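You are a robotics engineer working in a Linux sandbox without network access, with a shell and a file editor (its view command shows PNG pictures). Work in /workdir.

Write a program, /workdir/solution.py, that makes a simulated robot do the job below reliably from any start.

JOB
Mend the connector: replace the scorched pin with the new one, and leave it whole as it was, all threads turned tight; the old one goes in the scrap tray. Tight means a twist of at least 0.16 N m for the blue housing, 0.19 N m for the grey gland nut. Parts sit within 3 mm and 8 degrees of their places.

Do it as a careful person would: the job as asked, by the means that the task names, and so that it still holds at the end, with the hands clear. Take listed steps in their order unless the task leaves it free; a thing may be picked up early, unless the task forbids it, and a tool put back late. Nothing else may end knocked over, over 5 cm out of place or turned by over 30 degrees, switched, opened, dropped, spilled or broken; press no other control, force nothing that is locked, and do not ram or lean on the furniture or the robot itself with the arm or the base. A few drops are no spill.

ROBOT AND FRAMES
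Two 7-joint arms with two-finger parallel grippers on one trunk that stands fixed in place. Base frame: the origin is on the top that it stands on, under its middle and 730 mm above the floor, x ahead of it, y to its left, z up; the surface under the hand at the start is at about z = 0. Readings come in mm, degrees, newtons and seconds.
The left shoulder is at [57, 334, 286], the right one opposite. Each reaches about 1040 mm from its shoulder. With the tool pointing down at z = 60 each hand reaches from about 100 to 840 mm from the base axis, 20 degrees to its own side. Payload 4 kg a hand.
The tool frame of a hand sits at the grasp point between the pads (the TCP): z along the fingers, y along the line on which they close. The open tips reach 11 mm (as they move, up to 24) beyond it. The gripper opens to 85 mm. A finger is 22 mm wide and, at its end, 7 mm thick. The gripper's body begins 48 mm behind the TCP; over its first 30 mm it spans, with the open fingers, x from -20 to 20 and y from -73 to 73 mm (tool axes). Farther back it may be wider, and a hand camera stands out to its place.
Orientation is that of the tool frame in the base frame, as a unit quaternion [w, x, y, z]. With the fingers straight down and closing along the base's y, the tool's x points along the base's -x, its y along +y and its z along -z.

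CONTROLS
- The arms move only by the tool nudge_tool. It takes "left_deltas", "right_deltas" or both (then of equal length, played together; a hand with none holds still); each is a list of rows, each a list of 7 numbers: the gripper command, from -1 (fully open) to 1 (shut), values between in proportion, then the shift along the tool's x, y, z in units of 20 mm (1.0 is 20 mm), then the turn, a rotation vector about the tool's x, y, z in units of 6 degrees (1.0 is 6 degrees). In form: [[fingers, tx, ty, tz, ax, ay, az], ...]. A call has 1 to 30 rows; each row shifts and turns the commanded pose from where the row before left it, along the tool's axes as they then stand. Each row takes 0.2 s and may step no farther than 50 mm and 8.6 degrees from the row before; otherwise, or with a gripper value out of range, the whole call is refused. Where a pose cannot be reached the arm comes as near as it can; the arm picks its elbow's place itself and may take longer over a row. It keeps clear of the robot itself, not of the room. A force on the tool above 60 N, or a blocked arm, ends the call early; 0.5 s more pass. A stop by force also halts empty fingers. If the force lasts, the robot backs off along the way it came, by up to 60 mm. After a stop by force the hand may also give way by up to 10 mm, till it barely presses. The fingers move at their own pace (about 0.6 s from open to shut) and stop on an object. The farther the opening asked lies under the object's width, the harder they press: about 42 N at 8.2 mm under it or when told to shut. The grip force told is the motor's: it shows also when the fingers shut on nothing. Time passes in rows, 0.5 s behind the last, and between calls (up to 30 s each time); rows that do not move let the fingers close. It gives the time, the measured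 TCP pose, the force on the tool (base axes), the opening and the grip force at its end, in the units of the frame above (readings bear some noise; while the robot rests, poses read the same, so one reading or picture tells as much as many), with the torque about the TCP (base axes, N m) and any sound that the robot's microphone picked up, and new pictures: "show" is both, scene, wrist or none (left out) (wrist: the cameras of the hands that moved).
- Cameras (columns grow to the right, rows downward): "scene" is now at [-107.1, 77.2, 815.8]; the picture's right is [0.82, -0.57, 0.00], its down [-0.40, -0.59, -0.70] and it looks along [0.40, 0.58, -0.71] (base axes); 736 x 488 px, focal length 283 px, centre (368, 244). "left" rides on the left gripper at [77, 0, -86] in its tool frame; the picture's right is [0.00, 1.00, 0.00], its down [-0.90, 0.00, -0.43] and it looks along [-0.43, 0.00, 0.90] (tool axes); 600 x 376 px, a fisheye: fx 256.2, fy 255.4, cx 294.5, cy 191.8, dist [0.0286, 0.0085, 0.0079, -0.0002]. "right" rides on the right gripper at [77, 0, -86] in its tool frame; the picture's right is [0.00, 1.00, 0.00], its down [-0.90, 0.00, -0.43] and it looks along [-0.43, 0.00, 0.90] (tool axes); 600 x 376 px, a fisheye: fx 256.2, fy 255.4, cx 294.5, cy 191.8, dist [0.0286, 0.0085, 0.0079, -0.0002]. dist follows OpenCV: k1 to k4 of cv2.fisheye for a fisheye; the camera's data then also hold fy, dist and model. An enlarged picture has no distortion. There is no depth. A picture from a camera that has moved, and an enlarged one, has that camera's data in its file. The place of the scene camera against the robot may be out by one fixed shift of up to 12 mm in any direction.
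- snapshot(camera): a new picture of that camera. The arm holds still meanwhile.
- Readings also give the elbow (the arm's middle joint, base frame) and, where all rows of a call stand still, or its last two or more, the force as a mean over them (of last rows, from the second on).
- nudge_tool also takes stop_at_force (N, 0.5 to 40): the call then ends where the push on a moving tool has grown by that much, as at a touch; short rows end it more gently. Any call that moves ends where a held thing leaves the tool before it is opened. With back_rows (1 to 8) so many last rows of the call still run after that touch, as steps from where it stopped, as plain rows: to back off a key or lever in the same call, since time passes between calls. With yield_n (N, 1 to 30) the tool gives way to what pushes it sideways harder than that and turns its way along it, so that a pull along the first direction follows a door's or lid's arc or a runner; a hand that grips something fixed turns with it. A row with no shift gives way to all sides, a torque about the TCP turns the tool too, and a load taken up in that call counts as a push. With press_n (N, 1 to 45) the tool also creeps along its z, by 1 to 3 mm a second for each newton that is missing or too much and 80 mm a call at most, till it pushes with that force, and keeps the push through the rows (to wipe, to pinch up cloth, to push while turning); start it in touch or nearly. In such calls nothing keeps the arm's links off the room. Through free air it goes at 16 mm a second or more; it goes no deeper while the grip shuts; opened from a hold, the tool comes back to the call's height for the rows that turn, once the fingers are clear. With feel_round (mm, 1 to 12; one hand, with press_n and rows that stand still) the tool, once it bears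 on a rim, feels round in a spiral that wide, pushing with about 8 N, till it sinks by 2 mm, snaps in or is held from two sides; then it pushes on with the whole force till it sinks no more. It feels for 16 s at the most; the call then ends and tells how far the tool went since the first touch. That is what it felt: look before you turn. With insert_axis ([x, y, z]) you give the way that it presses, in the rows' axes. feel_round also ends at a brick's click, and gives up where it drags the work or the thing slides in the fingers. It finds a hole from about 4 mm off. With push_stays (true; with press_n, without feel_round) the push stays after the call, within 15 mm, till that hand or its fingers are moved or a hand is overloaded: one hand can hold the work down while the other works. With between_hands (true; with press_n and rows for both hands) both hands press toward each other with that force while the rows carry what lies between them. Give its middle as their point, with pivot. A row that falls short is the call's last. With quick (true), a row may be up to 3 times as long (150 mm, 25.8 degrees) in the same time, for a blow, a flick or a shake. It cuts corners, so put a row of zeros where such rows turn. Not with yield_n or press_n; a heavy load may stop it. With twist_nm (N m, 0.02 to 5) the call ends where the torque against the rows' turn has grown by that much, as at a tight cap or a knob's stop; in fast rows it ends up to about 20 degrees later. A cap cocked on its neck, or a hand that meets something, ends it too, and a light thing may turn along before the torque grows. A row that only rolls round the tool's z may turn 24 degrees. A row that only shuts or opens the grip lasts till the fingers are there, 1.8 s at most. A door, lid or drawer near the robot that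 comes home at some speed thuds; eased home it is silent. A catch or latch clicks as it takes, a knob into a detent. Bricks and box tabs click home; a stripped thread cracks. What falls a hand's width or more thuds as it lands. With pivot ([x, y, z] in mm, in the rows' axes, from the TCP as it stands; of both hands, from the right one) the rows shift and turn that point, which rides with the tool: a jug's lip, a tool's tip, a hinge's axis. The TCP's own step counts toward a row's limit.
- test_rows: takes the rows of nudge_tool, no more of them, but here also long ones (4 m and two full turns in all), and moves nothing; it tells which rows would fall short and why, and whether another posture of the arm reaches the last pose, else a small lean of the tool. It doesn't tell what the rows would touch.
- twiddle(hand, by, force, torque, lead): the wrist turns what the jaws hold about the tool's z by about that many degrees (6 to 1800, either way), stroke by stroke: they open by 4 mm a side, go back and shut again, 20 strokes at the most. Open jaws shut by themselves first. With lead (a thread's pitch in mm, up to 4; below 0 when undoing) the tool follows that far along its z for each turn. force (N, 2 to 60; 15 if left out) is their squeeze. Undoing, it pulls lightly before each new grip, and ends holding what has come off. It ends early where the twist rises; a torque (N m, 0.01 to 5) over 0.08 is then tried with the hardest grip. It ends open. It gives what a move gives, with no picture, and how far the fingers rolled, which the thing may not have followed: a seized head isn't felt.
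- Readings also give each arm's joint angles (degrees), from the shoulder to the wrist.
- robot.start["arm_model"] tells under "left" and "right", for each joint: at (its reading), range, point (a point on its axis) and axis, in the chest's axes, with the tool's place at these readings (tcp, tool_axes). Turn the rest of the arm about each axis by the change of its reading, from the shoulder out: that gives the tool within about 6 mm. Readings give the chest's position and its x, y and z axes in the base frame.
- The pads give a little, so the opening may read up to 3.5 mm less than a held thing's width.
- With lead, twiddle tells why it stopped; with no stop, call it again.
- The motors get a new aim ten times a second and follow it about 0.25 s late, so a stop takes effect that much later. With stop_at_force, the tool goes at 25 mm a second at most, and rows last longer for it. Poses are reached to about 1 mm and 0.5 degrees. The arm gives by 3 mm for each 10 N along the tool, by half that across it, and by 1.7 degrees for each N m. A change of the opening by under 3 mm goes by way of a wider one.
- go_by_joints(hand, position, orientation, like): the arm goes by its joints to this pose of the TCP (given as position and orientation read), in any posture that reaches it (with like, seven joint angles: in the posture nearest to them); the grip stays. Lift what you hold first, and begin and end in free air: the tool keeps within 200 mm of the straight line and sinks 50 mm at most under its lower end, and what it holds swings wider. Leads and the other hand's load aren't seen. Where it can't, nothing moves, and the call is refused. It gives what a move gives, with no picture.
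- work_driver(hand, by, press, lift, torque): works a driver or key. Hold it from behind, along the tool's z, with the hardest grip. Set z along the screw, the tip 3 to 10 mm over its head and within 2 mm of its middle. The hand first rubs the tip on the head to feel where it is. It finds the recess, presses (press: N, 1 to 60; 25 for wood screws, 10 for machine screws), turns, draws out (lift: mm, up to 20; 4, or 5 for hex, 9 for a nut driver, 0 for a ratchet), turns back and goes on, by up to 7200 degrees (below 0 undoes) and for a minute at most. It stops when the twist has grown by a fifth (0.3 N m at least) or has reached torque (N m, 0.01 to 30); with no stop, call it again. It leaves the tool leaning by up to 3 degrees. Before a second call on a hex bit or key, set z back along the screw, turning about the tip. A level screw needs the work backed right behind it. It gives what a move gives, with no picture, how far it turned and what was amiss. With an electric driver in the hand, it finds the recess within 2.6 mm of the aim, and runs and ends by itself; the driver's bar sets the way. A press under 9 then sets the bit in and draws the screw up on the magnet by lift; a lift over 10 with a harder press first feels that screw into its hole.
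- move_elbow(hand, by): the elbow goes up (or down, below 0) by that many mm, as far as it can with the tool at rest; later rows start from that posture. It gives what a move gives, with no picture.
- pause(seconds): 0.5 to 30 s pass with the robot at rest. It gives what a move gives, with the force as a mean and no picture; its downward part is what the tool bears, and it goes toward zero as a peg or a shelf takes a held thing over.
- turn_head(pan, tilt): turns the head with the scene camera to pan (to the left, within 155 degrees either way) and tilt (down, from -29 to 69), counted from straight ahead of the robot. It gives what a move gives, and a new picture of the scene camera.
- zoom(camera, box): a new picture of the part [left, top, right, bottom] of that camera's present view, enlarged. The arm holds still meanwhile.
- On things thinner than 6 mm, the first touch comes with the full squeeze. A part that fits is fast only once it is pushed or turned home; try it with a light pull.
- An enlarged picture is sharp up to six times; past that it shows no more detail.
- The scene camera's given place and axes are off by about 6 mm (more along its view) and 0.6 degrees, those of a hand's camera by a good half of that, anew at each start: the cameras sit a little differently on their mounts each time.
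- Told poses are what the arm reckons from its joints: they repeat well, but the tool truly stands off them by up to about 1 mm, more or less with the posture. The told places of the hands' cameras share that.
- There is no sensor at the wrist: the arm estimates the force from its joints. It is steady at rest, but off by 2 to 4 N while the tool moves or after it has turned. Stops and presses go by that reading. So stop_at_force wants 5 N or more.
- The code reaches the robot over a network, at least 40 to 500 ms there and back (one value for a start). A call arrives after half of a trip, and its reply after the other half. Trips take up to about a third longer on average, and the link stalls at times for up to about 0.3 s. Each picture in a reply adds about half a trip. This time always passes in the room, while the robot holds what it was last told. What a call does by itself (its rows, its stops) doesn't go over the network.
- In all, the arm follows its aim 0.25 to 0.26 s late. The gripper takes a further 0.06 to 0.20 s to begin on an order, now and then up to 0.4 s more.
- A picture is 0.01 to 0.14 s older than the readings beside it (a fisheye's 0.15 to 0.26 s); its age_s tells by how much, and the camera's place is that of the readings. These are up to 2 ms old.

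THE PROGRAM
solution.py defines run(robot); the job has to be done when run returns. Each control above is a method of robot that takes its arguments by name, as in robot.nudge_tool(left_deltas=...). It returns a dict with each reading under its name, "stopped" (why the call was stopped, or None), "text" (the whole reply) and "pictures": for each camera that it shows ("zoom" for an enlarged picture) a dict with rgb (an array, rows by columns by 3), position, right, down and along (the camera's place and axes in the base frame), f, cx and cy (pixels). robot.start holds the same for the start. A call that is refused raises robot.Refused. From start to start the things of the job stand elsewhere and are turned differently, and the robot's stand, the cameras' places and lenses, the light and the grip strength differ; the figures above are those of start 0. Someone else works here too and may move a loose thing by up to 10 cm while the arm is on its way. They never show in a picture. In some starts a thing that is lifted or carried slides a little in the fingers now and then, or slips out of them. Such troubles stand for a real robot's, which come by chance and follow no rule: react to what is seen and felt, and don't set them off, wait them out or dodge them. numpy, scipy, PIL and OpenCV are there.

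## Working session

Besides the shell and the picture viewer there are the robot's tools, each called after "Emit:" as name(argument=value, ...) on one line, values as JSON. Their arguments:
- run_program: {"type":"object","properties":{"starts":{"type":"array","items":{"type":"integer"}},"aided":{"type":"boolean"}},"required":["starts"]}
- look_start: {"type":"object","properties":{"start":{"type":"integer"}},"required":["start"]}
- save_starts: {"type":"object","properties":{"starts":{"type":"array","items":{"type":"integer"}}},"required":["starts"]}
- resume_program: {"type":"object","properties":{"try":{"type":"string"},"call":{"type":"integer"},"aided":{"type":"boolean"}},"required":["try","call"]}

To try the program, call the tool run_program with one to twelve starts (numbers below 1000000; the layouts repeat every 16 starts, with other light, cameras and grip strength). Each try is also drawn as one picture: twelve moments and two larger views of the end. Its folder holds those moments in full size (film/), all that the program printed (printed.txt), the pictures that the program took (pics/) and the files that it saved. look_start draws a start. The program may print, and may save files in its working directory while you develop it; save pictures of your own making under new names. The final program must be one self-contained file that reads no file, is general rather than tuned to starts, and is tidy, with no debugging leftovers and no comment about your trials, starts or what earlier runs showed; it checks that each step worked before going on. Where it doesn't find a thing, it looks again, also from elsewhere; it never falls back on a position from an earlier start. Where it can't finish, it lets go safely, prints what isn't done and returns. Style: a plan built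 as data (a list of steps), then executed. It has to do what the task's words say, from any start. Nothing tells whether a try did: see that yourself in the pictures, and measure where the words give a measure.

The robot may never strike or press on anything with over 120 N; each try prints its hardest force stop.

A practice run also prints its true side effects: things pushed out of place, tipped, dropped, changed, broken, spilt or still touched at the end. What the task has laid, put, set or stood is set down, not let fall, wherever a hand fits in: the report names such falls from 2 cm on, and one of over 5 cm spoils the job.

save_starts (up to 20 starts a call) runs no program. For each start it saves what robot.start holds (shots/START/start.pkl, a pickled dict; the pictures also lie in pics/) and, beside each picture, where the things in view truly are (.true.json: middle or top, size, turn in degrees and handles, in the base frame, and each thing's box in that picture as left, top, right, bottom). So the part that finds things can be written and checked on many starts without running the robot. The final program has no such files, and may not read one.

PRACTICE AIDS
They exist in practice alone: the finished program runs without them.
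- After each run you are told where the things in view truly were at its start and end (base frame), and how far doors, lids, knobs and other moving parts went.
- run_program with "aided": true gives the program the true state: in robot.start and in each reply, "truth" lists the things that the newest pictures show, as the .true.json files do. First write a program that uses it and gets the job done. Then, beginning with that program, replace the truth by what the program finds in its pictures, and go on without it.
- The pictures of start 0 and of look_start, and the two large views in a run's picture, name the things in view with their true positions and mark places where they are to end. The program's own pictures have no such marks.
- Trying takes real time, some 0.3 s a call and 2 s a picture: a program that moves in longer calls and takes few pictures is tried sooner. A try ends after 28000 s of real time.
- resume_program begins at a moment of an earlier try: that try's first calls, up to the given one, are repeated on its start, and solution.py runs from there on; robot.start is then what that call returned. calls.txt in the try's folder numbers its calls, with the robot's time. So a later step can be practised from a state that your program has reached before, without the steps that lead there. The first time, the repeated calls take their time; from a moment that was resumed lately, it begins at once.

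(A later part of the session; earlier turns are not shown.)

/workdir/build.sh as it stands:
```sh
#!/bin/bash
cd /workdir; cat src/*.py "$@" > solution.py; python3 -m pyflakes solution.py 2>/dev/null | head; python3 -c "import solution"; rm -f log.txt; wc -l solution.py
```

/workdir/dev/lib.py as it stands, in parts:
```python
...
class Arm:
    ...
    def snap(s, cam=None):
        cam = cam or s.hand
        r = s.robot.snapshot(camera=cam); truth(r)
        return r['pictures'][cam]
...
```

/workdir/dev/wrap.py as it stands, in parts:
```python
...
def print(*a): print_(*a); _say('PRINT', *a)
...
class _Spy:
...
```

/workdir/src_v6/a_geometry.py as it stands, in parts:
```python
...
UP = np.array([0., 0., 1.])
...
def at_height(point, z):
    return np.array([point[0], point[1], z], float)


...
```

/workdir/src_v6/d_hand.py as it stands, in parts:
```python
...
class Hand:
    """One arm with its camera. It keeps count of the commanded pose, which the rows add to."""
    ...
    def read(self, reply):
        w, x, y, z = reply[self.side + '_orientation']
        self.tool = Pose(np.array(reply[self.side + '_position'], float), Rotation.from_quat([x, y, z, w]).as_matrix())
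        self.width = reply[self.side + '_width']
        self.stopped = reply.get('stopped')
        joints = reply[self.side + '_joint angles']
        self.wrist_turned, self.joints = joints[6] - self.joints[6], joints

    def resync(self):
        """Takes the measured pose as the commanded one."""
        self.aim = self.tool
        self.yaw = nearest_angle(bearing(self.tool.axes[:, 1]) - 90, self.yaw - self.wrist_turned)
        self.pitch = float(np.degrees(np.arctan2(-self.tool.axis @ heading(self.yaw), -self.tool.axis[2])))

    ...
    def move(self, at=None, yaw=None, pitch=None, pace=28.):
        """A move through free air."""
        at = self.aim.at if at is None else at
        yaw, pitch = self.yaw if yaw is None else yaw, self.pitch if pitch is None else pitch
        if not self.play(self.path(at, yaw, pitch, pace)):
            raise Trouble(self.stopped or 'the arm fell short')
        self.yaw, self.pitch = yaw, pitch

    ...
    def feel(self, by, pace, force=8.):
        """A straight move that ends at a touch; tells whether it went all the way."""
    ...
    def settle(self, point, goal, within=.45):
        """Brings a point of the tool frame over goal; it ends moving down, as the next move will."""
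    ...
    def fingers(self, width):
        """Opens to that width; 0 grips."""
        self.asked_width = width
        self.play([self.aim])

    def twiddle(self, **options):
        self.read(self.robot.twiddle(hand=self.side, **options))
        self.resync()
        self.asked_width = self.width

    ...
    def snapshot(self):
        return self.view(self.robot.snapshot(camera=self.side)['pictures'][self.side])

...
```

Emit:
run_program(starts=[54,55,56,57,58,59,60,61,62,63,64,65])

```text
start 54: the program ran to its end; ended at 566 s after 259 calls; force stops 0; side effects: none; picture: runs/044_start54/film.png
truly, at the start (base frame, mm): new pin middle [354.0, 424.0, 43.0], turned -135.0 degrees; blue shroud middle [399.0, 548.0, 49.0], turned -135.0 degrees; blue housing middle [400.0, 548.0, 105.0], turned -135.0 degrees; grey gland nut middle [400.0, 548.0, 143.0], turned -135.0 degrees; scrap top [251.0, 470.0, 14.0], turned -135.0 degrees; switch bar leaflet middle [513.0, -103.0, 133.0], turned -135.0 degrees; grey back box middle [346.0, 64.0, 13.0], turned -135.0 degrees; frame rest middle [410.0, 0.0, 5.0], turned -135.0 degrees; white face plate middle [332.0, -78.0, 15.0], turned -135.0 degrees; black grid middle [488.0, 78.0, 15.0], turned -135.0 degrees; cream dimmer knob middle [247.0, -71.0, 8.0], turned -135.0 degrees; red rocker middle [209.0, -32.0, 6.0], turned -135.0 degrees; red switch module middle [481.0, 184.0, 13.0], turned -135.0 degrees; steel holder middle [400.0, 548.0, 28.0], turned -135.0 degrees; grey dimmer module middle [428.0, 237.0, 14.0], turned -135.0 degrees; repair work board middle [400.0, 548.0, 20.0], turned -135.0 degrees
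truly, at the end (base frame, mm): new pin middle [404.0, 562.0, 63.0], turned -140.0 degrees; blue pin middle [386.0, 547.0, 63.0], turned -139.0 degrees; green pin middle [408.0, 540.0, 63.0], turned -139.0 degrees; black cord clamp middle [400.0, 551.0, 119.0], turned -138.0 degrees; blue shroud middle [399.0, 549.0, 49.0], turned -140.0 degrees; blue housing middle [400.0, 549.0, 105.0], turned 150.0 degrees; grey gland nut middle [400.0, 549.0, 143.0], turned 150.0 degrees; scorched pin middle [251.0, 474.0, 19.0], turned 148.0 degrees; scrap top [251.0, 471.0, 14.0], turned -135.0 degrees; steel holder middle [400.0, 549.0, 28.0], turned -140.0 degrees; repair work board middle [400.0, 549.0, 20.0], turned -135.0 degrees; switch bar leaflet middle [513.0, -103.0, 133.0], turned -135.0 degrees; black skirt ring middle [509.0, 431.0, 14.0], turned -135.0 degrees; scrap tray middle [251.0, 471.0, 21.0], turned -135.0 degrees; brass lamp shell middle [460.0, 382.0, 13.0], turned -135.0 degrees; grey back box middle [346.0, 64.0, 13.0], turned -135.0 degrees
The connector is mended and the scorched pin lies in the scrap tray.

start 55: the program ran to its end; ended at 563 s after 261 calls; force stops 0; side effects: none; picture: runs/044_start55/film.png
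truly, at the start (base frame, mm): new pin middle [354.0, 424.0, 43.0], turned -135.0 degrees; black cord clamp middle [400.0, 548.0, 119.0], turned -135.0 degrees; blue shroud middle [399.0, 548.0, 49.0], turned -135.0 degrees; blue housing middle [400.0, 548.0, 105.0], turned -135.0 degrees; grey gland nut middle [400.0, 548.0, 143.0], turned -135.0 degrees; scrap top [251.0, 470.0, 14.0], turned -135.0 degrees; switch bar leaflet middle [513.0, -103.0, 133.0], turned -135.0 degrees; grey back box middle [346.0, 64.0, 13.0], turned -135.0 degrees; frame rest middle [410.0, 0.0, 5.0], turned -135.0 degrees; white face plate middle [332.0, -78.0, 15.0], turned -135.0 degrees; black grid middle [488.0, 78.0, 15.0], turned -135.0 degrees; cream dimmer knob middle [247.0, -71.0, 8.0], turned -135.0 degrees; red rocker middle [209.0, -32.0, 6.0], turned -135.0 degrees; red switch module middle [481.0, 184.0, 13.0], turned -135.0 degrees; black skirt ring middle [509.0, 431.0, 14.0], turned -135.0 degrees; steel holder middle [400.0, 548.0, 28.0], turned -135.0 degrees
truly, at the end (base frame, mm): new pin middle [405.0, 559.0, 63.0], turned -140.0 degrees; blue pin middle [388.0, 545.0, 63.0], turned -139.0 degrees; green pin middle [409.0, 538.0, 63.0], turned -140.0 degrees; red pin keeper middle [401.0, 547.0, 92.0], turned -139.0 degrees; black cord clamp middle [401.0, 547.0, 119.0], turned -139.0 degrees; blue shroud middle [400.0, 548.0, 49.0], turned -140.0 degrees; blue housing middle [400.0, 548.0, 105.0], turned 151.0 degrees; grey gland nut middle [400.0, 548.0, 143.0], turned 151.0 degrees; scorched pin middle [252.0, 468.0, 19.0], turned 152.0 degrees; scrap top [251.0, 468.0, 14.0], turned -135.0 degrees; steel holder middle [400.0, 548.0, 28.0], turned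 -140.0 degrees; switch bar leaflet middle [513.0, -103.0, 133.0], turned -135.0 degrees; grey back box middle [346.0, 64.0, 13.0], turned -135.0 degrees; repair work board middle [400.0, 547.0, 20.0], turned -135.0 degrees; frame rest middle [410.0, 0.0, 5.0], turned -135.0 degrees; white face plate middle [332.0, -78.0, 15.0], turned -135.0 degrees
The connector is mended and the scorched pin lies in the scrap tray.

start 56: the program ran to its end; ended at 570 s after 262 calls; force stops 0; side effects: none; picture: runs/044_start56/film.png
truly, at the start (base frame, mm): new pin middle [354.0, 424.0, 43.0], turned -135.0 degrees; black cord clamp middle [400.0, 548.0, 119.0], turned -135.0 degrees; blue shroud middle [399.0, 548.0, 49.0], turned -135.0 degrees; blue housing middle [400.0, 548.0, 105.0], turned -135.0 degrees; grey gland nut middle [400.0, 548.0, 143.0], turned -135.0 degrees; scrap top [251.0, 470.0, 14.0], turned -135.0 degrees; grey back box middle [346.0, 64.0, 13.0], turned -135.0 degrees; switch bar leaflet middle [513.0, -103.0, 133.0], turned -135.0 degrees; frame rest middle [410.0, 0.0, 5.0], turned -135.0 degrees; black grid middle [488.0, 78.0, 15.0], turned -135.0 degrees; white face plate middle [332.0, -78.0, 15.0], turned -135.0 degrees; steel holder middle [400.0, 548.0, 28.0], turned -135.0 degrees; repair work board middle [400.0, 548.0, 20.0], turned -135.0 degrees; red switch module middle [481.0, 184.0, 13.0], turned -135.0 degrees; cream dimmer knob middle [247.0, -71.0, 8.0], turned -135.0 degrees; black skirt ring middle [509.0, 431.0, 14.0], turned -135.0 degrees
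truly, at the end (base frame, mm): new pin middle [403.0, 562.0, 63.0], turned -135.0 degrees; blue pin middle [388.0, 546.0, 63.0], turned -136.0 degrees; green pin middle [409.0, 540.0, 63.0], turned -136.0 degrees; white liner middle [400.0, 551.0, 98.0], turned -135.0 degrees; black cord clamp middle [400.0, 551.0, 119.0], turned -135.0 degrees; blue shroud middle [400.0, 549.0, 49.0], turned -136.0 degrees; blue housing middle [400.0, 549.0, 105.0], turned 55.0 degrees; grey gland nut middle [400.0, 549.0, 143.0], turned 55.0 degrees; scorched pin middle [251.0, 474.0, 19.0], turned 151.0 degrees; scrap top [251.0, 470.0, 14.0], turned -135.0 degrees; steel holder middle [400.0, 549.0, 28.0], turned -136.0 degrees; grey back box middle [346.0, 64.0, 13.0], turned -135.0 degrees; switch bar leaflet middle [513.0, -103.0, 133.0], turned -135.0 degrees; repair work board middle [400.0, 549.0, 20.0], turned -135.0 degrees; frame rest middle [410.0, 0.0, 5.0], turned -135.0 degrees; black grid middle [488.0, 78.0, 15.0], turned -135.0 degrees
The connector is mended and the scorched pin lies in the scrap tray.

start 57: the program ran to its end; ended at 563 s after 253 calls; force stops 0; side effects: none; picture: runs/044_start57/film.png
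truly, at the start (base frame, mm): new pin middle [354.0, 424.0, 43.0], turned -135.0 degrees; black cord clamp middle [400.0, 548.0, 119.0], turned -135.0 degrees; blue shroud middle [399.0, 548.0, 49.0], turned -135.0 degrees; blue housing middle [400.0, 548.0, 105.0], turned -135.0 degrees; grey gland nut middle [400.0, 548.0, 143.0], turned -135.0 degrees; scrap top [259.0, 457.0, 14.0], turned 0.0 degrees; switch bar leaflet middle [513.0, -103.0, 133.0], turned -135.0 degrees; grey back box middle [346.0, 64.0, 13.0], turned -135.0 degrees; frame rest middle [410.0, 0.0, 5.0], turned -135.0 degrees; black grid middle [488.0, 78.0, 15.0], turned -135.0 degrees; white face plate middle [332.0, -78.0, 15.0], turned -135.0 degrees; red switch module middle [481.0, 184.0, 13.0], turned -135.0 degrees; steel holder middle [400.0, 548.0, 28.0], turned -135.0 degrees; cream dimmer knob middle [247.0, -71.0, 8.0], turned -135.0 degrees; red rocker middle [209.0, -32.0, 6.0], turned -135.0 degrees; grey dimmer module middle [428.0, 237.0, 14.0], turned -135.0 degrees
truly, at the end (base frame, mm): new pin middle [404.0, 561.0, 63.0], turned -139.0 degrees; blue pin middle [387.0, 546.0, 63.0], turned -139.0 degrees; green pin middle [409.0, 539.0, 63.0], turned -139.0 degrees; red pin keeper middle [401.0, 549.0, 92.0], turned -138.0 degrees; black cord clamp middle [401.0, 549.0, 119.0], turned -138.0 degrees; blue shroud middle [399.0, 549.0, 49.0], turned -139.0 degrees; blue housing middle [400.0, 548.0, 105.0], turned 151.0 degrees; grey gland nut middle [400.0, 548.0, 143.0], turned 151.0 degrees; scorched pin middle [262.0, 461.0, 19.0], turned 99.0 degrees; scrap top [258.0, 456.0, 14.0], turned 0.0 degrees; steel holder middle [400.0, 548.0, 28.0], turned -139.0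 degrees; repair work board middle [400.0, 548.0, 20.0], turned -135.0 degrees; switch bar leaflet middle [513.0, -103.0, 133.0], turned -135.0 degrees; black skirt ring middle [509.0, 431.0, 14.0], turned -135.0 degrees; grey back box middle [346.0, 64.0, 13.0], turned -135.0 degrees; scrap tray middle [258.0, 456.0, 21.0], turned 0.0 degrees
The connector is mended and the scorched pin lies in the scrap tray.

start 58: the program ran to its end; ended at 509 s after 261 calls; force stops 0; side effects: none; picture: runs/044_start58/film.png
truly, at the start (base frame, mm): new pin middle [354.0, 424.0, 43.0], turned -135.0 degrees; black cord clamp middle [400.0, 548.0, 119.0], turned -135.0 degrees; blue shroud middle [399.0, 548.0, 49.0], turned -135.0 degrees; blue housing middle [400.0, 548.0, 105.0], turned -135.0 degrees; grey gland nut middle [400.0, 548.0, 143.0], turned -135.0 degrees; scrap top [251.0, 470.0, 14.0], turned -135.0 degrees; grey back box middle [346.0, 64.0, 13.0], turned -135.0 degrees; steel holder middle [400.0, 548.0, 28.0], turned -135.0 degrees; switch bar leaflet middle [513.0, -103.0, 133.0], turned -135.0 degrees; black grid middle [488.0, 78.0, 15.0], turned -135.0 degrees; frame rest middle [410.0, 0.0, 5.0], turned -135.0 degrees; repair work board middle [400.0, 548.0, 20.0], turned -135.0 degrees; scrap tray middle [251.0, 470.0, 21.0], turned -135.0 degrees; white face plate middle [332.0, -78.0, 15.0], turned -135.0 degrees; red switch module middle [481.0, 184.0, 13.0], turned -135.0 degrees; black skirt ring middle [509.0, 431.0, 14.0], turned -135.0 degrees
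truly, at the end (base frame, mm): new pin middle [402.0, 560.0, 63.0], turned -136.0 degrees; blue pin middle [386.0, 545.0, 63.0], turned -134.0 degrees; black cord clamp middle [398.0, 548.0, 119.0], turned -131.0 degrees; blue shroud middle [399.0, 548.0, 49.0], turned -137.0 degrees; blue housing middle [399.0, 548.0, 105.0], turned 152.0 degrees; grey gland nut middle [399.0, 548.0, 143.0], turned 152.0 degrees; scorched pin middle [250.0, 472.0, 19.0], turned 162.0 degrees; scrap top [250.0, 470.0, 14.0], turned -135.0 degrees; steel holder middle [399.0, 548.0, 28.0], turned -137.0 degrees; repair work board middle [399.0, 548.0, 20.0], turned -135.0 degrees; grey back box middle [346.0, 64.0, 13.0], turned -135.0 degrees; black skirt ring middle [509.0, 431.0, 14.0], turned -135.0 degrees; scrap tray middle [250.0, 470.0, 21.0], turned -135.0 degrees; switch bar leaflet middle [513.0, -103.0, 133.0], turned -135.0 degrees; black grid middle [488.0, 78.0, 15.0], turned -135.0 degrees; frame rest middle [410.0, 0.0, 5.0], turned -135.0 degrees
The connector is mended and the scorched pin lies in the scrap tray.

start 59: the program ran to its end; ended at 557 s after 257 calls; force stops 0; side effects: none; picture: runs/044_start59/film.png
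truly, at the start (base frame, mm): new pin middle [354.0, 424.0, 43.0], turned -135.0 degrees; black cord clamp middle [400.0, 548.0, 119.0], turned -135.0 degrees; blue shroud middle [399.0, 548.0, 49.0], turned -135.0 degrees; blue housing middle [400.0, 548.0, 105.0], turned -135.0 degrees; grey gland nut middle [400.0, 548.0, 143.0], turned -135.0 degrees; scrap top [251.0, 470.0, 14.0], turned -135.0 degrees; black skirt ring middle [509.0, 431.0, 14.0], turned -135.0 degrees; switch bar leaflet middle [513.0, -103.0, 133.0], turned -135.0 degrees; steel holder middle [400.0, 548.0, 28.0], turned -135.0 degrees; brass lamp shell middle [460.0, 382.0, 13.0], turned -135.0 degrees; repair work board middle [400.0, 548.0, 20.0], turned -135.0 degrees; blue switch module middle [417.0, 332.0, 13.0], turned -135.0 degrees; grey back box middle [346.0, 64.0, 13.0], turned -135.0 degrees; frame rest middle [410.0, 0.0, 5.0], turned -135.0 degrees; black skirt ring middle [562.0, 378.0, 14.0], turned -135.0 degrees; brass lamp shell middle [513.0, 329.0, 13.0], turned -135.0 degrees
truly, at the end (base frame, mm): new pin middle [402.0, 560.0, 63.0], turned -136.0 degrees; black cord clamp middle [398.0, 548.0, 119.0], turned -136.0 degrees; blue shroud middle [398.0, 548.0, 49.0], turned -136.0 degrees; blue housing middle [399.0, 548.0, 105.0], turned 154.0 degrees; grey gland nut middle [399.0, 548.0, 143.0], turned 154.0 degrees; scorched pin middle [250.0, 474.0, 19.0], turned 149.0 degrees; scrap top [250.0, 469.0, 14.0], turned -135.0 degrees; steel holder middle [399.0, 548.0, 28.0], turned -136.0 degrees; repair work board middle [399.0, 548.0, 20.0], turned -135.0 degrees; switch bar leaflet middle [513.0, -103.0, 133.0], turned -135.0 degrees; black skirt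 ring middle [509.0, 431.0, 14.0], turned -135.0 degrees; scrap tray middle [250.0, 469.0, 21.0], turned -135.0 degrees; brass lamp shell middle [460.0, 382.0, 13.0], turned -135.0 degrees; grey back box middle [346.0, 64.0, 13.0], turned -135.0 degrees; frame rest middle [410.0, 0.0, 5.0], turned -135.0 degrees; white face plate middle [332.0, -78.0, 15.0], turned -135.0 degrees
The connector is mended and the scorched pin lies in the scrap tray.

start 60: the program ran to its end; ended at 560 s after 249 calls; force stops 0; side effects: none; picture: runs/044_start60/film.png
truly, at the start (base frame, mm): new pin middle [354.0, 424.0, 43.0], turned -135.0 degrees; black cord clamp middle [400.0, 548.0, 119.0], turned -135.0 degrees; blue shroud middle [399.0, 548.0, 49.0], turned -135.0 degrees; blue housing middle [400.0, 548.0, 105.0], turned -135.0 degrees; grey gland nut middle [400.0, 548.0, 143.0], turned -135.0 degrees; scrap top [251.0, 470.0, 14.0], turned -135.0 degrees; grey back box middle [346.0, 64.0, 13.0], turned -135.0 degrees; frame rest middle [410.0, 0.0, 5.0], turned -135.0 degrees; switch bar leaflet middle [513.0, -103.0, 133.0], turned -135.0 degrees; black grid middle [488.0, 78.0, 15.0], turned -135.0 degrees; white face plate middle [332.0, -78.0, 15.0], turned -135.0 degrees; red switch module middle [481.0, 184.0, 13.0], turned -135.0 degrees; grey dimmer module middle [428.0, 237.0, 14.0], turned -135.0 degrees; cream dimmer knob middle [247.0, -71.0, 8.0], turned -135.0 degrees; red rocker middle [209.0, -32.0, 6.0], turned -135.0 degrees; white outlet module middle [523.0, 226.0, 11.0], turned -135.0 degrees
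truly, at the end (base frame, mm): new pin middle [403.0, 560.0, 63.0], turned -138.0 degrees; blue pin middle [386.0, 546.0, 63.0], turned -138.0 degrees; green pin middle [407.0, 539.0, 63.0], turned -138.0 degrees; white liner middle [399.0, 548.0, 98.0], turned -137.0 degrees; black cord clamp middle [399.0, 548.0, 119.0], turned -124.0 degrees; blue shroud middle [399.0, 549.0, 49.0], turned -138.0 degrees; blue housing middle [399.0, 549.0, 105.0], turned 152.0 degrees; grey gland nut middle [399.0, 549.0, 143.0], turned 152.0 degrees; scorched pin middle [251.0, 474.0, 19.0], turned 147.0 degrees; scrap top [250.0, 469.0, 14.0], turned -135.0 degrees; steel holder middle [399.0, 549.0, 28.0], turned -138.0 degrees; grey back box middle [346.0, 64.0, 13.0], turned -135.0 degrees; repair work board middle [399.0, 548.0, 20.0], turned -135.0 degrees; frame rest middle [410.0, 0.0, 5.0], turned -135.0 degrees; switch bar leaflet middle [513.0, -103.0, 133.0], turned -135.0 degrees; black grid middle [488.0, 78.0, 15.0], turned -135.0 degrees
The connector is mended and the scorched pin lies in the scrap tray.

start 61: the program ran to its end; ended at 542 s after 253 calls; force stops 0; side effects: none; picture: runs/044_start61/film.png
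truly, at the start (base frame, mm): new pin middle [354.0, 424.0, 43.0], turned -135.0 degrees; blue shroud middle [399.0, 548.0, 49.0], turned -135.0 degrees; blue housing middle [400.0, 548.0, 105.0], turned -135.0 degrees; grey gland nut middle [400.0, 548.0, 143.0], turned -135.0 degrees; scrap top [258.0, 445.0, 14.0], turned 48.0 degrees; grey back box middle [346.0, 64.0, 13.0], turned -135.0 degrees; frame rest middle [410.0, 0.0, 5.0], turned -135.0 degrees; switch bar leaflet middle [513.0, -103.0, 133.0], turned -135.0 degrees; black grid middle [488.0, 78.0, 15.0], turned -135.0 degrees; white face plate middle [332.0, -78.0, 15.0], turned -135.0 degrees; red switch module middle [481.0, 184.0, 13.0], turned -135.0 degrees; cream dimmer knob middle [247.0, -71.0, 8.0], turned -135.0 degrees; grey dimmer module middle [428.0, 237.0, 14.0], turned -135.0 degrees; red rocker middle [209.0, -32.0, 6.0], turned -135.0 degrees; white outlet module middle [523.0, 226.0, 11.0], turned -135.0 degrees; white outlet module middle [375.0, 290.0, 11.0], turned -135.0 degrees
truly, at the end (base frame, mm): new pin middle [403.0, 560.0, 63.0], turned -136.0 degrees; blue pin middle [387.0, 545.0, 63.0], turned -137.0 degrees; green pin middle [409.0, 539.0, 63.0], turned -137.0 degrees; black cord clamp middle [401.0, 548.0, 119.0], turned -126.0 degrees; blue shroud middle [399.0, 548.0, 49.0], turned -136.0 degrees; blue housing middle [400.0, 548.0, 105.0], turned 153.0 degrees; grey gland nut middle [400.0, 548.0, 143.0], turned 153.0 degrees; scorched pin middle [258.0, 446.0, 19.0], turned 155.0 degrees; scrap top [258.0, 444.0, 14.0], turned 48.0 degrees; steel holder middle [400.0, 548.0, 28.0], turned -136.0 degrees; grey back box middle [346.0, 64.0, 13.0],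 turned -135.0 degrees; repair work board middle [400.0, 548.0, 20.0], turned -135.0 degrees; frame rest middle [410.0, 0.0, 5.0], turned -135.0 degrees; switch bar leaflet middle [513.0, -103.0, 133.0], turned -135.0 degrees; black grid middle [488.0, 78.0, 15.0], turned -135.0 degrees; white face plate middle [332.0, -78.0, 15.0], turned -135.0 degrees
The connector is mended and the scorched pin lies in the scrap tray.

start 62: the program ran to its end; ended at 535 s after 281 calls; force stops 0; side effects: none; picture: runs/044_start62/film.png
truly, at the start (base frame, mm): new pin middle [389.0, 460.0, 43.0], turned -135.0 degrees; blue shroud middle [435.0, 583.0, 49.0], turned -135.0 degrees; blue housing middle [435.0, 583.0, 105.0], turned -135.0 degrees; grey gland nut middle [435.0, 583.0, 143.0], turned -135.0 degrees; scrap top [286.0, 506.0, 14.0], turned -135.0 degrees; grey back box middle [382.0, 99.0, 13.0], turned -135.0 degrees; switch bar leaflet middle [548.0, -68.0, 133.0], turned -135.0 degrees; white face plate middle [368.0, -43.0, 15.0], turned -135.0 degrees; frame rest middle [445.0, 35.0, 5.0], turned -135.0 degrees; cream dimmer knob middle [283.0, -35.0, 8.0], turned -135.0 degrees; black grid middle [523.0, 113.0, 15.0], turned -135.0 degrees; red rocker middle [244.0, 3.0, 6.0], turned -135.0 degrees; orange lens middle [240.0, -78.0, 7.0], turned -135.0 degrees; red switch module middle [516.0, 219.0, 13.0], turned -135.0 degrees; blue terminal strip middle [173.0, 18.0, 8.0], turned -135.0 degrees; blue rocker middle [202.0, -39.0, 6.0], turned -135.0 degrees
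truly, at the end (base frame, mm): new pin middle [438.0, 596.0, 63.0], turned -136.0 degrees; blue pin middle [422.0, 580.0, 63.0], turned -136.0 degrees; green pin middle [444.0, 574.0, 63.0], turned -136.0 degrees; red pin keeper middle [435.0, 583.0, 92.0], turned -137.0 degrees; black cord clamp middle [435.0, 583.0, 119.0], turned -136.0 degrees; blue shroud middle [435.0, 584.0, 49.0], turned -136.0 degrees; blue housing middle [435.0, 584.0, 105.0], turned 55.0 degrees; grey gland nut middle [435.0, 584.0, 143.0], turned 55.0 degrees; scorched pin middle [288.0, 506.0, 19.0], turned 156.0 degrees; scrap top [284.0, 503.0, 14.0], turned -135.0 degrees; steel holder middle [435.0, 584.0, 28.0], turned -136.0 degrees; repair work board middle [435.0, 583.0, 20.0], turned -135.0 degrees; black skirt ring middle [545.0, 467.0, 14.0], turned -135.0 degrees; scrap tray middle [284.0, 503.0, 21.0], turned -135.0 degrees; grey back box middle [382.0, 99.0, 13.0], turned -135.0 degrees; brass lamp shell middle [495.0, 417.0, 13.0], turned -135.0 degrees
The connector is mended and the scorched pin lies in the scrap tray.

start 63: the program ran to its end; ended at 576 s after 263 calls; force stops 0; side effects: none; picture: runs/044_start63/film.png
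truly, at the start (base frame, mm): new pin middle [354.0, 424.0, 43.0], turned -135.0 degrees; blue shroud middle [399.0, 548.0, 49.0], turned -135.0 degrees; blue housing middle [400.0, 548.0, 105.0], turned -135.0 degrees; grey gland nut middle [400.0, 548.0, 143.0], turned -135.0 degrees; scrap top [251.0, 470.0, 14.0], turned -135.0 degrees; steel holder middle [400.0, 548.0, 28.0], turned -135.0 degrees; repair work board middle [400.0, 548.0, 20.0], turned -135.0 degrees; scrap tray middle [251.0, 470.0, 21.0], turned -135.0 degrees; switch bar leaflet middle [513.0, -103.0, 133.0], turned -135.0 degrees; grey back box middle [346.0, 64.0, 13.0], turned -135.0 degrees; black grid middle [488.0, 78.0, 15.0], turned -135.0 degrees; frame rest middle [410.0, 0.0, 5.0], turned -135.0 degrees; black skirt ring middle [509.0, 431.0, 14.0], turned -135.0 degrees; brass lamp shell middle [460.0, 382.0, 13.0], turned -135.0 degrees; white face plate middle [332.0, -78.0, 15.0], turned -135.0 degrees; blue switch module middle [417.0, 332.0, 13.0], turned -135.0 degrees
truly, at the end (base frame, mm): new pin middle [404.0, 560.0, 63.0], turned -137.0 degrees; blue pin middle [386.0, 546.0, 63.0], turned -137.0 degrees; green pin middle [408.0, 539.0, 63.0], turned -138.0 degrees; black cord clamp middle [399.0, 549.0, 119.0], turned -137.0 degrees; blue shroud middle [399.0, 549.0, 49.0], turned -138.0 degrees; blue housing middle [399.0, 549.0, 105.0], turned 148.0 degrees; grey gland nut middle [399.0, 549.0, 143.0], turned 148.0 degrees; scorched pin middle [251.0, 474.0, 19.0], turned 146.0 degrees; scrap top [250.0, 469.0, 14.0], turned -135.0 degrees; steel holder middle [399.0, 549.0, 28.0], turned -138.0 degrees; repair work board middle [399.0, 548.0, 20.0],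 turned -135.0 degrees; black skirt ring middle [509.0, 431.0, 14.0], turned -135.0 degrees; scrap tray middle [250.0, 469.0, 21.0], turned -135.0 degrees; brass lamp shell middle [460.0, 382.0, 13.0], turned -135.0 degrees; blue switch module middle [417.0, 332.0, 13.0], turned -135.0 degrees; black skirt ring middle [562.0, 378.0, 14.0], turned -135.0 degrees
The connector is mended and the scorched pin lies in the scrap tray.

start 64: the program ran to its end; ended at 536 s after 265 calls; force stops 0; side effects: none; picture: runs/044_start64/film.png
truly, at the start (base frame, mm): new pin middle [354.0, 495.0, 43.0], turned -135.0 degrees; black cord clamp middle [400.0, 619.0, 119.0], turned -135.0 degrees; blue shroud middle [399.0, 619.0, 49.0], turned -135.0 degrees; blue housing middle [400.0, 619.0, 105.0], turned -135.0 degrees; grey gland nut middle [400.0, 619.0, 143.0], turned -135.0 degrees; scrap top [251.0, 541.0, 14.0], turned -135.0 degrees; steel holder middle [400.0, 619.0, 28.0], turned -135.0 degrees; repair work board middle [400.0, 619.0, 20.0], turned -135.0 degrees; switch bar leaflet middle [513.0, -32.0, 133.0], turned -135.0 degrees; black skirt ring middle [509.0, 502.0, 14.0], turned -135.0 degrees; brass lamp shell middle [460.0, 452.0, 13.0], turned -135.0 degrees; white face plate middle [332.0, -7.0, 15.0], turned -135.0 degrees; scrap tray middle [251.0, 541.0, 21.0], turned -135.0 degrees; grey back box middle [347.0, 134.0, 13.0], turned -135.0 degrees; frame rest middle [410.0, 71.0, 5.0], turned -135.0 degrees; blue switch module middle [417.0, 403.0, 13.0], turned -135.0 degrees
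truly, at the end (base frame, mm): new pin middle [404.0, 631.0, 63.0], turned -136.0 degrees; blue pin middle [388.0, 615.0, 63.0], turned -136.0 degrees; green pin middle [409.0, 609.0, 63.0], turned -136.0 degrees; red pin keeper middle [401.0, 619.0, 92.0], turned -135.0 degrees; black cord clamp middle [402.0, 618.0, 119.0], turned -136.0 degrees; blue shroud middle [400.0, 619.0, 49.0], turned -136.0 degrees; blue housing middle [400.0, 618.0, 105.0], turned 154.0 degrees; grey gland nut middle [400.0, 618.0, 143.0], turned 154.0 degrees; scorched pin middle [253.0, 542.0, 19.0], turned 150.0 degrees; scrap top [251.0, 539.0, 14.0], turned -135.0 degrees; steel holder middle [400.0, 618.0, 28.0], turned -136.0 degrees; repair work board middle [400.0, 618.0, 20.0], turned -135.0 degrees; switch bar leaflet middle [513.0, -32.0, 133.0], turned -135.0 degrees; black skirt ring middle [509.0, 502.0, 14.0], turned -135.0 degrees; scrap tray middle [251.0, 539.0, 21.0], turned -135.0 degrees; brass lamp shell middle [460.0, 452.0, 13.0], turned -135.0 degrees
The connector is mended and the scorched pin lies in the scrap tray.

start 65: the program ran to its end; ended at 574 s after 252 calls; force stops 0; side effects: none; picture: runs/044_start65/film.png
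truly, at the start (base frame, mm): new pin middle [354.0, 424.0, 43.0], turned -135.0 degrees; black cord clamp middle [400.0, 548.0, 119.0], turned -135.0 degrees; blue shroud middle [399.0, 548.0, 49.0], turned -135.0 degrees; blue housing middle [400.0, 548.0, 105.0], turned -135.0 degrees; grey gland nut middle [400.0, 548.0, 143.0], turned -135.0 degrees; scrap top [251.0, 470.0, 14.0], turned -135.0 degrees; grey back box middle [346.0, 64.0, 13.0], turned -135.0 degrees; switch bar leaflet middle [513.0, -103.0, 133.0], turned -135.0 degrees; frame rest middle [410.0, 0.0, 5.0], turned -135.0 degrees; black grid middle [488.0, 78.0, 15.0], turned -135.0 degrees; white face plate middle [332.0, -78.0, 15.0], turned -135.0 degrees; cream dimmer knob middle [247.0, -71.0, 8.0], turned -135.0 degrees; red switch module middle [481.0, 184.0, 13.0], turned -135.0 degrees; red rocker middle [209.0, -32.0, 6.0], turned -135.0 degrees; grey dimmer module middle [428.0, 237.0, 14.0], turned -135.0 degrees; orange lens middle [205.0, -113.0, 7.0], turned -135.0 degrees
truly, at the end (base frame, mm): new pin middle [405.0, 560.0, 63.0], turned -139.0 degrees; blue pin middle [388.0, 545.0, 63.0], turned -139.0 degrees; green pin middle [409.0, 538.0, 63.0], turned -140.0 degrees; black cord clamp middle [402.0, 547.0, 119.0], turned -143.0 degrees; blue shroud middle [400.0, 548.0, 49.0], turned -140.0 degrees; blue housing middle [400.0, 548.0, 105.0], turned 150.0 degrees; grey gland nut middle [400.0, 548.0, 143.0], turned 150.0 degrees; scorched pin middle [257.0, 467.0, 19.0], turned -41.0 degrees; scrap top [251.0, 468.0, 14.0], turned -135.0 degrees; steel holder middle [400.0, 548.0, 28.0], turned -140.0 degrees; grey back box middle [346.0, 64.0, 13.0], turned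 -135.0 degrees; switch bar leaflet middle [513.0, -103.0, 133.0], turned -135.0 degrees; repair work board middle [400.0, 547.0, 20.0], turned -135.0 degrees; frame rest middle [410.0, 0.0, 5.0], turned -135.0 degrees; black grid middle [488.0, 78.0, 15.0], turned -135.0 degrees; white face plate middle [332.0, -78.0, 15.0], turned -135.0 degrees
The connector is mended and the scorched pin lies in the scrap tray.
```

```bash
cd /workdir && ls runs/044_start56 && for s in 54 56 62; do echo == $s; cat runs/044_start$s/printed.txt; grep -n -i "twiddle\|twist" runs/044_start$s/calls.txt | cut -c1-400; done; tail -30 runs/044_start56/calls.txt | cut -c1-250
```

```text
calls.txt
film
film.png
pics
printed.txt
solution.py
== 54
The connector is mended and the scorched pin lies in the scrap tray.
245:245 521.1 s twiddle
246:246 533.3 s twiddle
255:255 559.4 s twiddle
== 56
The connector is mended and the scorched pin lies in the scrap tray.
247:247 524.2 s twiddle
248:248 536.4 s twiddle
258:258 563.0 s twiddle
== 62
The connector is mended and the scorched pin lies in the scrap tray.
267:267 493.8 s twiddle
268:268 506.1 s twiddle
277:277 529.6 s twiddle
233 478.4 s nudge_tool
234 480.4 s nudge_tool
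235 487.1 s nudge_tool
236 488.2 s nudge_tool
237 489.4 s nudge_tool
238 496.2 s nudge_tool
239 497.4 s nudge_tool
240 499.4 s nudge_tool
241 506.3 s nudge_tool
242 507.4 s nudge_tool
243 509.0 s nudge_tool
244 515.8 s nudge_tool
245 516.9 s nudge_tool
246 518.2 s nudge_tool
247 524.2 s twiddle
248 536.4 s twiddle
249 537.5 s nudge_tool
250 539.5 s nudge_tool
251 539.7 s zoom
252 544.2 s nudge_tool
253 544.5 s zoom
254 546.6 s nudge_tool
255 547.5 s nudge_tool
256 549.4 s nudge_tool
257 550.6 s nudge_tool
258 563.0 s twiddle
259 564.3 s nudge_tool
260 565.9 s nudge_tool
261 566.2 s zoom
262 569.5 s nudge_tool
```

View /workdir/runs/044_start56/film.png

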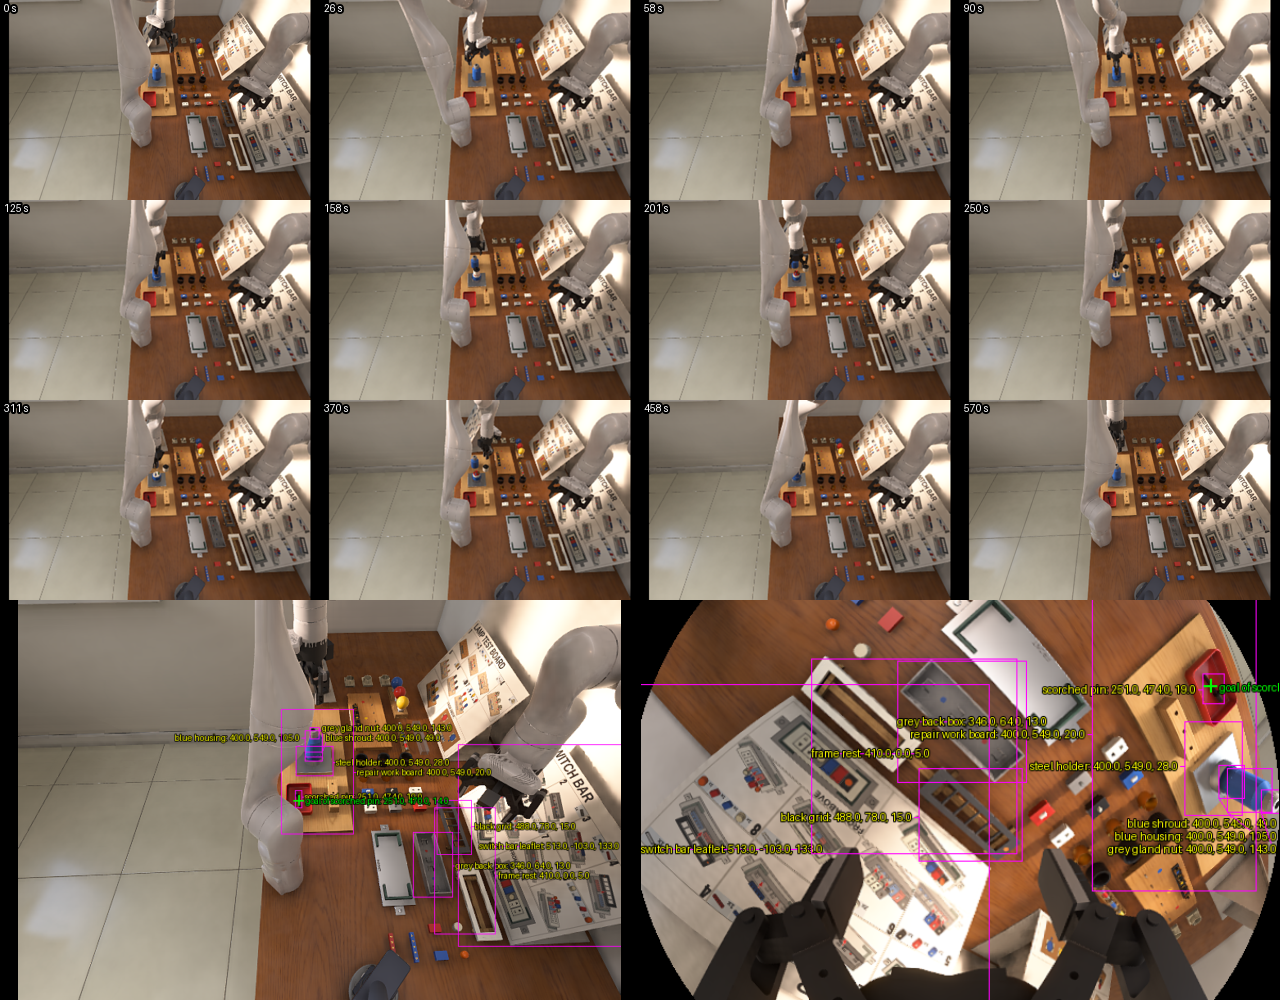

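```bash
cd /workdir && cp solution.py final_clean.py && cat dev/wrap.py; cat dev/resume43.py; grep -h -A3 "twiddle" runs/040_start46/log.txt | cut -c1-600 | head -30
```

```text
# ======== development wrapper (not part of the final program)
import time as _time, pickle as _pk, sys as _sys, traceback as _tb
_LOG = open('log.txt', 'a')
def _say(*a): print_(*a, file=_LOG, flush=True)
print_ = print
def print(*a): print_(*a); _say('PRINT', *a)
_T = {}; _N = [0]; _VIEWS = []
def _r(x, n=1): return np.round(np.asarray(x, float), n).tolist()
class _Spy:
    def __init__(s, robot): s._r = robot; s.start = robot.start; s.Refused = robot.Refused
    def __getattr__(s, name):
        def call(**k):
            caller = '<'.join(f.name for f in _tb.extract_stack()[-2:-8:-1] if f.name not in ('play', 'carry_out', 'run', '_run', 'wrapped'))
            r = _HOOK(s._r, name, k, caller) if _HOOK else None
            r = r or getattr(s._r, name)(**k); _N[0] += 1
            for t in r.pop('truth', None) or []:
                n = t['name']
                if 'centre' in t and any(x in n for x in ('pin', 'housing', 'clamp', 'liner', 'shroud', 'tray', 'steel')):
                    o = _T.get(n); _T[n] = t
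                    if o and (np.abs(np.subtract(o['centre'], t['centre'])).max() > 1.5 or abs(o['tilt'] - t['tilt']) > 1 or abs(o['yaw'] - t['yaw']) > 3):
                        _say('      T', n, t['centre'], t['yaw'], t['tilt'], t['foot_top_z'])
            if 'left_position' in r:
                w, x, y, z = r['left_orientation']; R = Rotation.from_quat([x, y, z, w]).as_matrix(); yaw = bearing(R[:, 1]) - 90
                extra = [l for l in r['text'].split('\n') if not l.startswith(('clock', 'left_', 'right_', 'chest', 'head pan', 'left joints allow', 'right joints allow'))]
                _say(f"#{_N[0]} {caller[:44]} t={r['clock']:.0f} p={_r(r['left_position'])} yaw={yaw:.0f} pit={np.degrees(np.arctan2(-R[:, 2] @ heading(yaw), -R[2, 2])):.1f} f={_r(r['left_force'], 0)} w={r['left_width']} j={[int(r['left_joint angles'][i]) for i in (0,1,2,6)]}", ' | '.join(extra).split('; the commanded')[0][:200])
            else: _say(f'#{_N[0]} {caller[:44]} {name}', r['text'][:160] if name == 'test_rows' else '')
            return r
        return call
_HOOK = None
_NAMES = {id(v): k for k, v in list(globals().items()) if isinstance(v, Shape)}
_fit, _scan, _cal = fit, scan, calibrate
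_BEST = {}
def _flush():
    for k, (n, q, txt) in _BEST.items(): _say(f'      {k} x{n}', txt)
    _BEST.clear()
def _note(key, q, txt):
    n, q0, t0 = _BEST.get(key, (0, -1, ''))
    _BEST[key] = (n + 1, q, txt) if q > q0 else (n + 1, q0, t0)
def fit(views, shape, guess, *a, **k):
    f = _fit(views, shape, guess, *a, **k); view = views[0]
    h = view.tool.inverse() @ f.pose if view.tool else f.pose
    _note('fit ' + _NAMES.get(id(shape), 'mix'), f.quality, f'q={f.quality:.2f} at={_r(f.pose.at)} yaw={f.pose.yaw:.1f} lean={f.pose.lean:.1f} hand={_r(h.at)}')
    return f
_suspects, _tri = suspects, triangulate
def _dump(kind, views, shape, rest, others):
    _pk.dump(([(v.picture, v.tool.at, v.tool.axes, v.width, v.camera.at, v.camera.axes) for v in views], _NAMES[id(shape)], rest, 0,
              [([tuple(w) for w in o.walls], [tuple(w) for w in o.rings], p.at, p.axes) for o, p in others]), open(f'{kind}{_N[0]}.pkl', 'wb'))
def _txt(shape, r): return f'q={r.quality:.2f} mid={_r(shape.middle(r.pose))} lean={r.pose.lean:.0f} way={bearing(r.pose.axis):.0f}'
def suspects(view, shape, guesses, others, twins):
    _flush(); t = _time.process_time(); r = _suspects(view, shape, guesses, others, twins); _BEST.clear()
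    if len(guesses) == 36: _dump('sus', [view], shape, [(g.at, g.axes, x) for g, x in guesses], others)
    _say('   SUSPECTS', _NAMES[id(shape)], len(guesses), ' | '.join(f'{_r(shape.middle(p), 0)} L{p.lean:.0f} w{bearing(p.axis):.0f}' for p in r), f'{_time.process_time() - t:.0f}s')
    return r
def triangulate(views, shape, pose, grid, others):
    _flush(); r = _tri(views, shape, pose, grid, others); _BEST.clear()
    _dump('tri', views, shape, [(pose.at, pose.axes, 0)], others)
    _say('   LOCATE', _NAMES[id(shape)], _txt(shape, r))
    return r
def calibrate(*a):
    m, p, q = _cal(*a); _flush(); _say('   CAL', _r(m.at, 2), _r(turn_vector(m.axes), 2), _r(p.at, 2), round(q, 2)); return m, p, q
_say0 = _say
def _say(*a):
    if _BEST and not str(a[0]).startswith('      '): _flush()
    _say0(*a)
_run, _carry = run, carry_out
def carry_out(job, title, *a):
    global _JOB
    _JOB = job; _say('STEP', title); return _carry(job, title, *a)
def run(robot):
    for t in robot.start.get('truth', []) or []:
        if 'centre' in t: _T[t['name']] = t
    try: _run(_Spy(robot))
    finally: _say('END')

# ======== development: go on from a slip-out of the housing
def run(robot):
    global _JOB
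    r = _Spy(robot); snap = robot.snapshot(camera='left'); r.start = {**robot.start, 'pictures': snap['pictures']}
    job = _JOB = Job(r); hand = job.hand = Hand(r, 'left')
    hand.mount = Pose(np.array([0.22, -2.66, 8.95]), turn(np.array([0.07, 0.04, 0.01])))
    hand.yaw, hand.easy_yaw, hand.easy_joints = -210., -145., [-55, 20, -30, *hand.joints[3:6], 0.]; hand.resync()
    job.set_base(upright(np.array([399.28, 548.47, 10.7]), 35))
    job.housing.seated, job.housing.lost, job.thread_left, job.housing.facing = False, True, FULL_THREAD, 35.
    for number, step in enumerate(PLAN[1:]):
        if not carry_out(job, *step):
            carry_out(job, 'let go', Job.give_up); print('Not done', step[0]); return
    print('done')
ATTEMPTS = 5
#248 twiddle<twist_tight<tighten_housing t=528 p=[435.2, 582.6, 117.7] yaw=-45 pit=-0.1 f=[-2.0, 0.0, 0.0] w=68.0 j=[-20, 32, 20, -87] fingers rolled: 40.0 | strokes: 1
#249 twiddle<twist_tight<tighten_housing t=540 p=[435.2, 582.9, 117.6] yaw=-76 pit=-0.1 f=[-1.0, 0.0, -1.0] w=68.0 j=[-26, 32, 12, -61] fingers rolled: 21.0 | strokes: 2 | stopped: the twist at the wrist rose to the torque asked for
#250 fingers<twist_tight<tighten_housing t=541 p=[435.2, 582.9, 117.6] yaw=-76 pit=-0.3 f=[-1.0, 0.0, -1.0] w=72.0 j=[-26, 32, 12, -61] 
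#251 move<fly_over<hover<twist_tight<tighten_hous t=543 p=[435.3, 583.0, 184.1] yaw=-76 pit=-0.1 f=[1.0, 0.0, -0.0] w=72.0 j=[-24, 26, 13, -62] 
#252 look<remeasure<hover<twist_tight<tighten_hou zoom 
--
#258 twiddle<twist_tight<tighten_nut t=567 p=[434.9, 583.5, 157.9] yaw=-16 pit=0.0 f=[0.0, 0.0, 1.0] w=50.8 j=[-14, 30, 29, -114] fingers rolled: 2.0 | strokes: 2 | stopped: the twist at the wrist rose to the torque asked for
#259 fingers<twist_tight<tighten_nut t=568 p=[434.9, 583.5, 157.9] yaw=-16 pit=0.0 f=[0.0, 0.0, 0.0] w=72.0 j=[-14, 30, 29, -114] 
#260 move<fly_over<hover<twist_tight<tighten_nut t=570 p=[435.4, 583.6, 183.5] yaw=-16 pit=0.0 f=[-0.0, 1.0, -3.0] w=72.0 j=[-13, 28, 30, -115] 
#261 look<remeasure<hover<twist_tight<tighten_nut zoom 
```

```bash
cd /workdir && cat > dev/measure.py <<'E'

# ======== development: measure the twist of a finished connector
def run(robot):
    r = _Spy(robot); snap = robot.snapshot(camera='left'); r.start = {**robot.start, 'pictures': snap['pictures']}
    hand = Hand(r, 'left')
    at = hand.tool.at.copy()
    for name, z, opening, torque, force in (('nut', 158., 52, .2, 13), ('housing', 117.7, 72, .17, 8)):
        hand.fingers(opening)
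        hand.move(at_height(at, 200))
        hand.feel(UP * (z - 200), 5., 10.)
        hand.settle(np.zeros(3), at, .6)
        reply = r.twiddle(hand='left', by=40, force=force, torque=torque, lead=2 if name == 'nut' else 3)
        print(name, [l for l in reply['text'].split('\n') if 'rolled' in l or 'stopped' in l])
        hand.read(reply); hand.resync(); hand.asked_width = hand.width
        hand.fingers(72)
        hand.move(at_height(at, 200))
    hand.move(at_height(at, 290)); hand.snapshot()
E
./build.sh dev/wrap.py dev/measure.py; tail -1 runs/044_start62/calls.txt
```

```text
1664 solution.py
281 535.2 s nudge_tool
```

Emit:
resume_program(try="044_start56", call=261)

```text
start 56: the program ran to its end; ended at 610 s after 15 calls; force stops 0; side effects: none; picture: runs/045_start56/film.png
truly, at the start (base frame, mm): new pin middle [354.0, 424.0, 43.0], turned -135.0 degrees; black cord clamp middle [400.0, 548.0, 119.0], turned -135.0 degrees; blue shroud middle [399.0, 548.0, 49.0], turned -135.0 degrees; blue housing middle [400.0, 548.0, 105.0], turned -135.0 degrees; grey gland nut middle [400.0, 548.0, 143.0], turned -135.0 degrees; scrap top [251.0, 470.0, 14.0], turned -135.0 degrees; grey back box middle [346.0, 64.0, 13.0], turned -135.0 degrees; switch bar leaflet middle [513.0, -103.0, 133.0], turned -135.0 degrees; frame rest middle [410.0, 0.0, 5.0], turned -135.0 degrees; black grid middle [488.0, 78.0, 15.0], turned -135.0 degrees; white face plate middle [332.0, -78.0, 15.0], turned -135.0 degrees; steel holder middle [400.0, 548.0, 28.0], turned -135.0 degrees; repair work board middle [400.0, 548.0, 20.0], turned -135.0 degrees; red switch module middle [481.0, 184.0, 13.0], turned -135.0 degrees; cream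 dimmer knob middle [247.0, -71.0, 8.0], turned -135.0 degrees; black skirt ring middle [509.0, 431.0, 14.0], turned -135.0 degrees
truly, at the end (base frame, mm): black cord clamp middle [400.0, 551.0, 119.0], turned -138.0 degrees; blue shroud middle [400.0, 549.0, 49.0], turned -139.0 degrees; blue housing middle [400.0, 549.0, 105.0], turned 55.0 degrees; grey gland nut middle [400.0, 549.0, 143.0], turned 55.0 degrees; scorched pin middle [251.0, 474.0, 19.0], turned 151.0 degrees; scrap top [251.0, 470.0, 14.0], turned -135.0 degrees; steel holder middle [400.0, 549.0, 28.0], turned -139.0 degrees; grey back box middle [346.0, 64.0, 13.0], turned -135.0 degrees; switch bar leaflet middle [513.0, -103.0, 133.0], turned -135.0 degrees; repair work board middle [400.0, 549.0, 20.0], turned -135.0 degrees; frame rest middle [410.0, 0.0, 5.0], turned -135.0 degrees; black grid middle [488.0, 78.0, 15.0], turned -135.0 degrees; white face plate middle [332.0, -78.0, 15.0], turned -135.0 degrees; black skirt ring middle [509.0, 431.0, 14.0], turned -135.0 degrees; scrap tray middle [251.0, 470.0, 21.0], turned -135.0 degrees; red switch module middle [481.0, 184.0, 13.0], turned -135.0 degrees
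nut ['fingers rolled: 0.0', 'stopped: the twist at the wrist rose to the torque asked for']
housing ['fingers rolled: 0.0', 'stopped: the twist at the wrist rose to the torque asked for']
```

```bash
cd /workdir && cat > dev/measure.py <<'E'

# ======== development: measure the twist of a finished connector
def run(robot):
    r = robot
    def show(tag):
        reply = robot.snapshot(camera='left')
        for t in reply.get('truth') or []:
            if any(x in t['name'] for x in ('housing', 'nut', 'shroud', 'steel')):
                print(tag, {k: v for k, v in t.items() if k not in ('box', 'boxes', 'size', 'handles')})
        return reply
    snap = show('first')
    class R:
        start = {**robot.start, 'pictures': snap['pictures']}
        def __getattr__(s, n): return getattr(robot, n)
    hand = Hand(R(), 'left')
    at = hand.tool.at.copy()
    for name, z, opening, torque, force in (('nut', 158., 52, .2, 13), ('housing', 117.7, 72, .17, 8), ('housing', 117.7, 72, .3, 8)):
        hand.fingers(opening)
        hand.move(at_height(at, 200))
        hand.feel(UP * (z - 200), 5., 10.)
        hand.settle(np.zeros(3), at, .6)
        reply = r.twiddle(hand='left', by=40, force=force, torque=torque, lead=2 if name == 'nut' else 3)
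        print(name, [l for l in reply['text'].split('\n') if 'rolled' in l or 'stopped' in l])
        hand.read(reply); hand.resync(); hand.asked_width = hand.width
        hand.fingers(72)
        hand.move(at_height(at, 200))
        show(name)
    hand.move(at_height(at, 290)); hand.snapshot()
E
./build.sh dev/measure.py
```

```text
1600 solution.py
```

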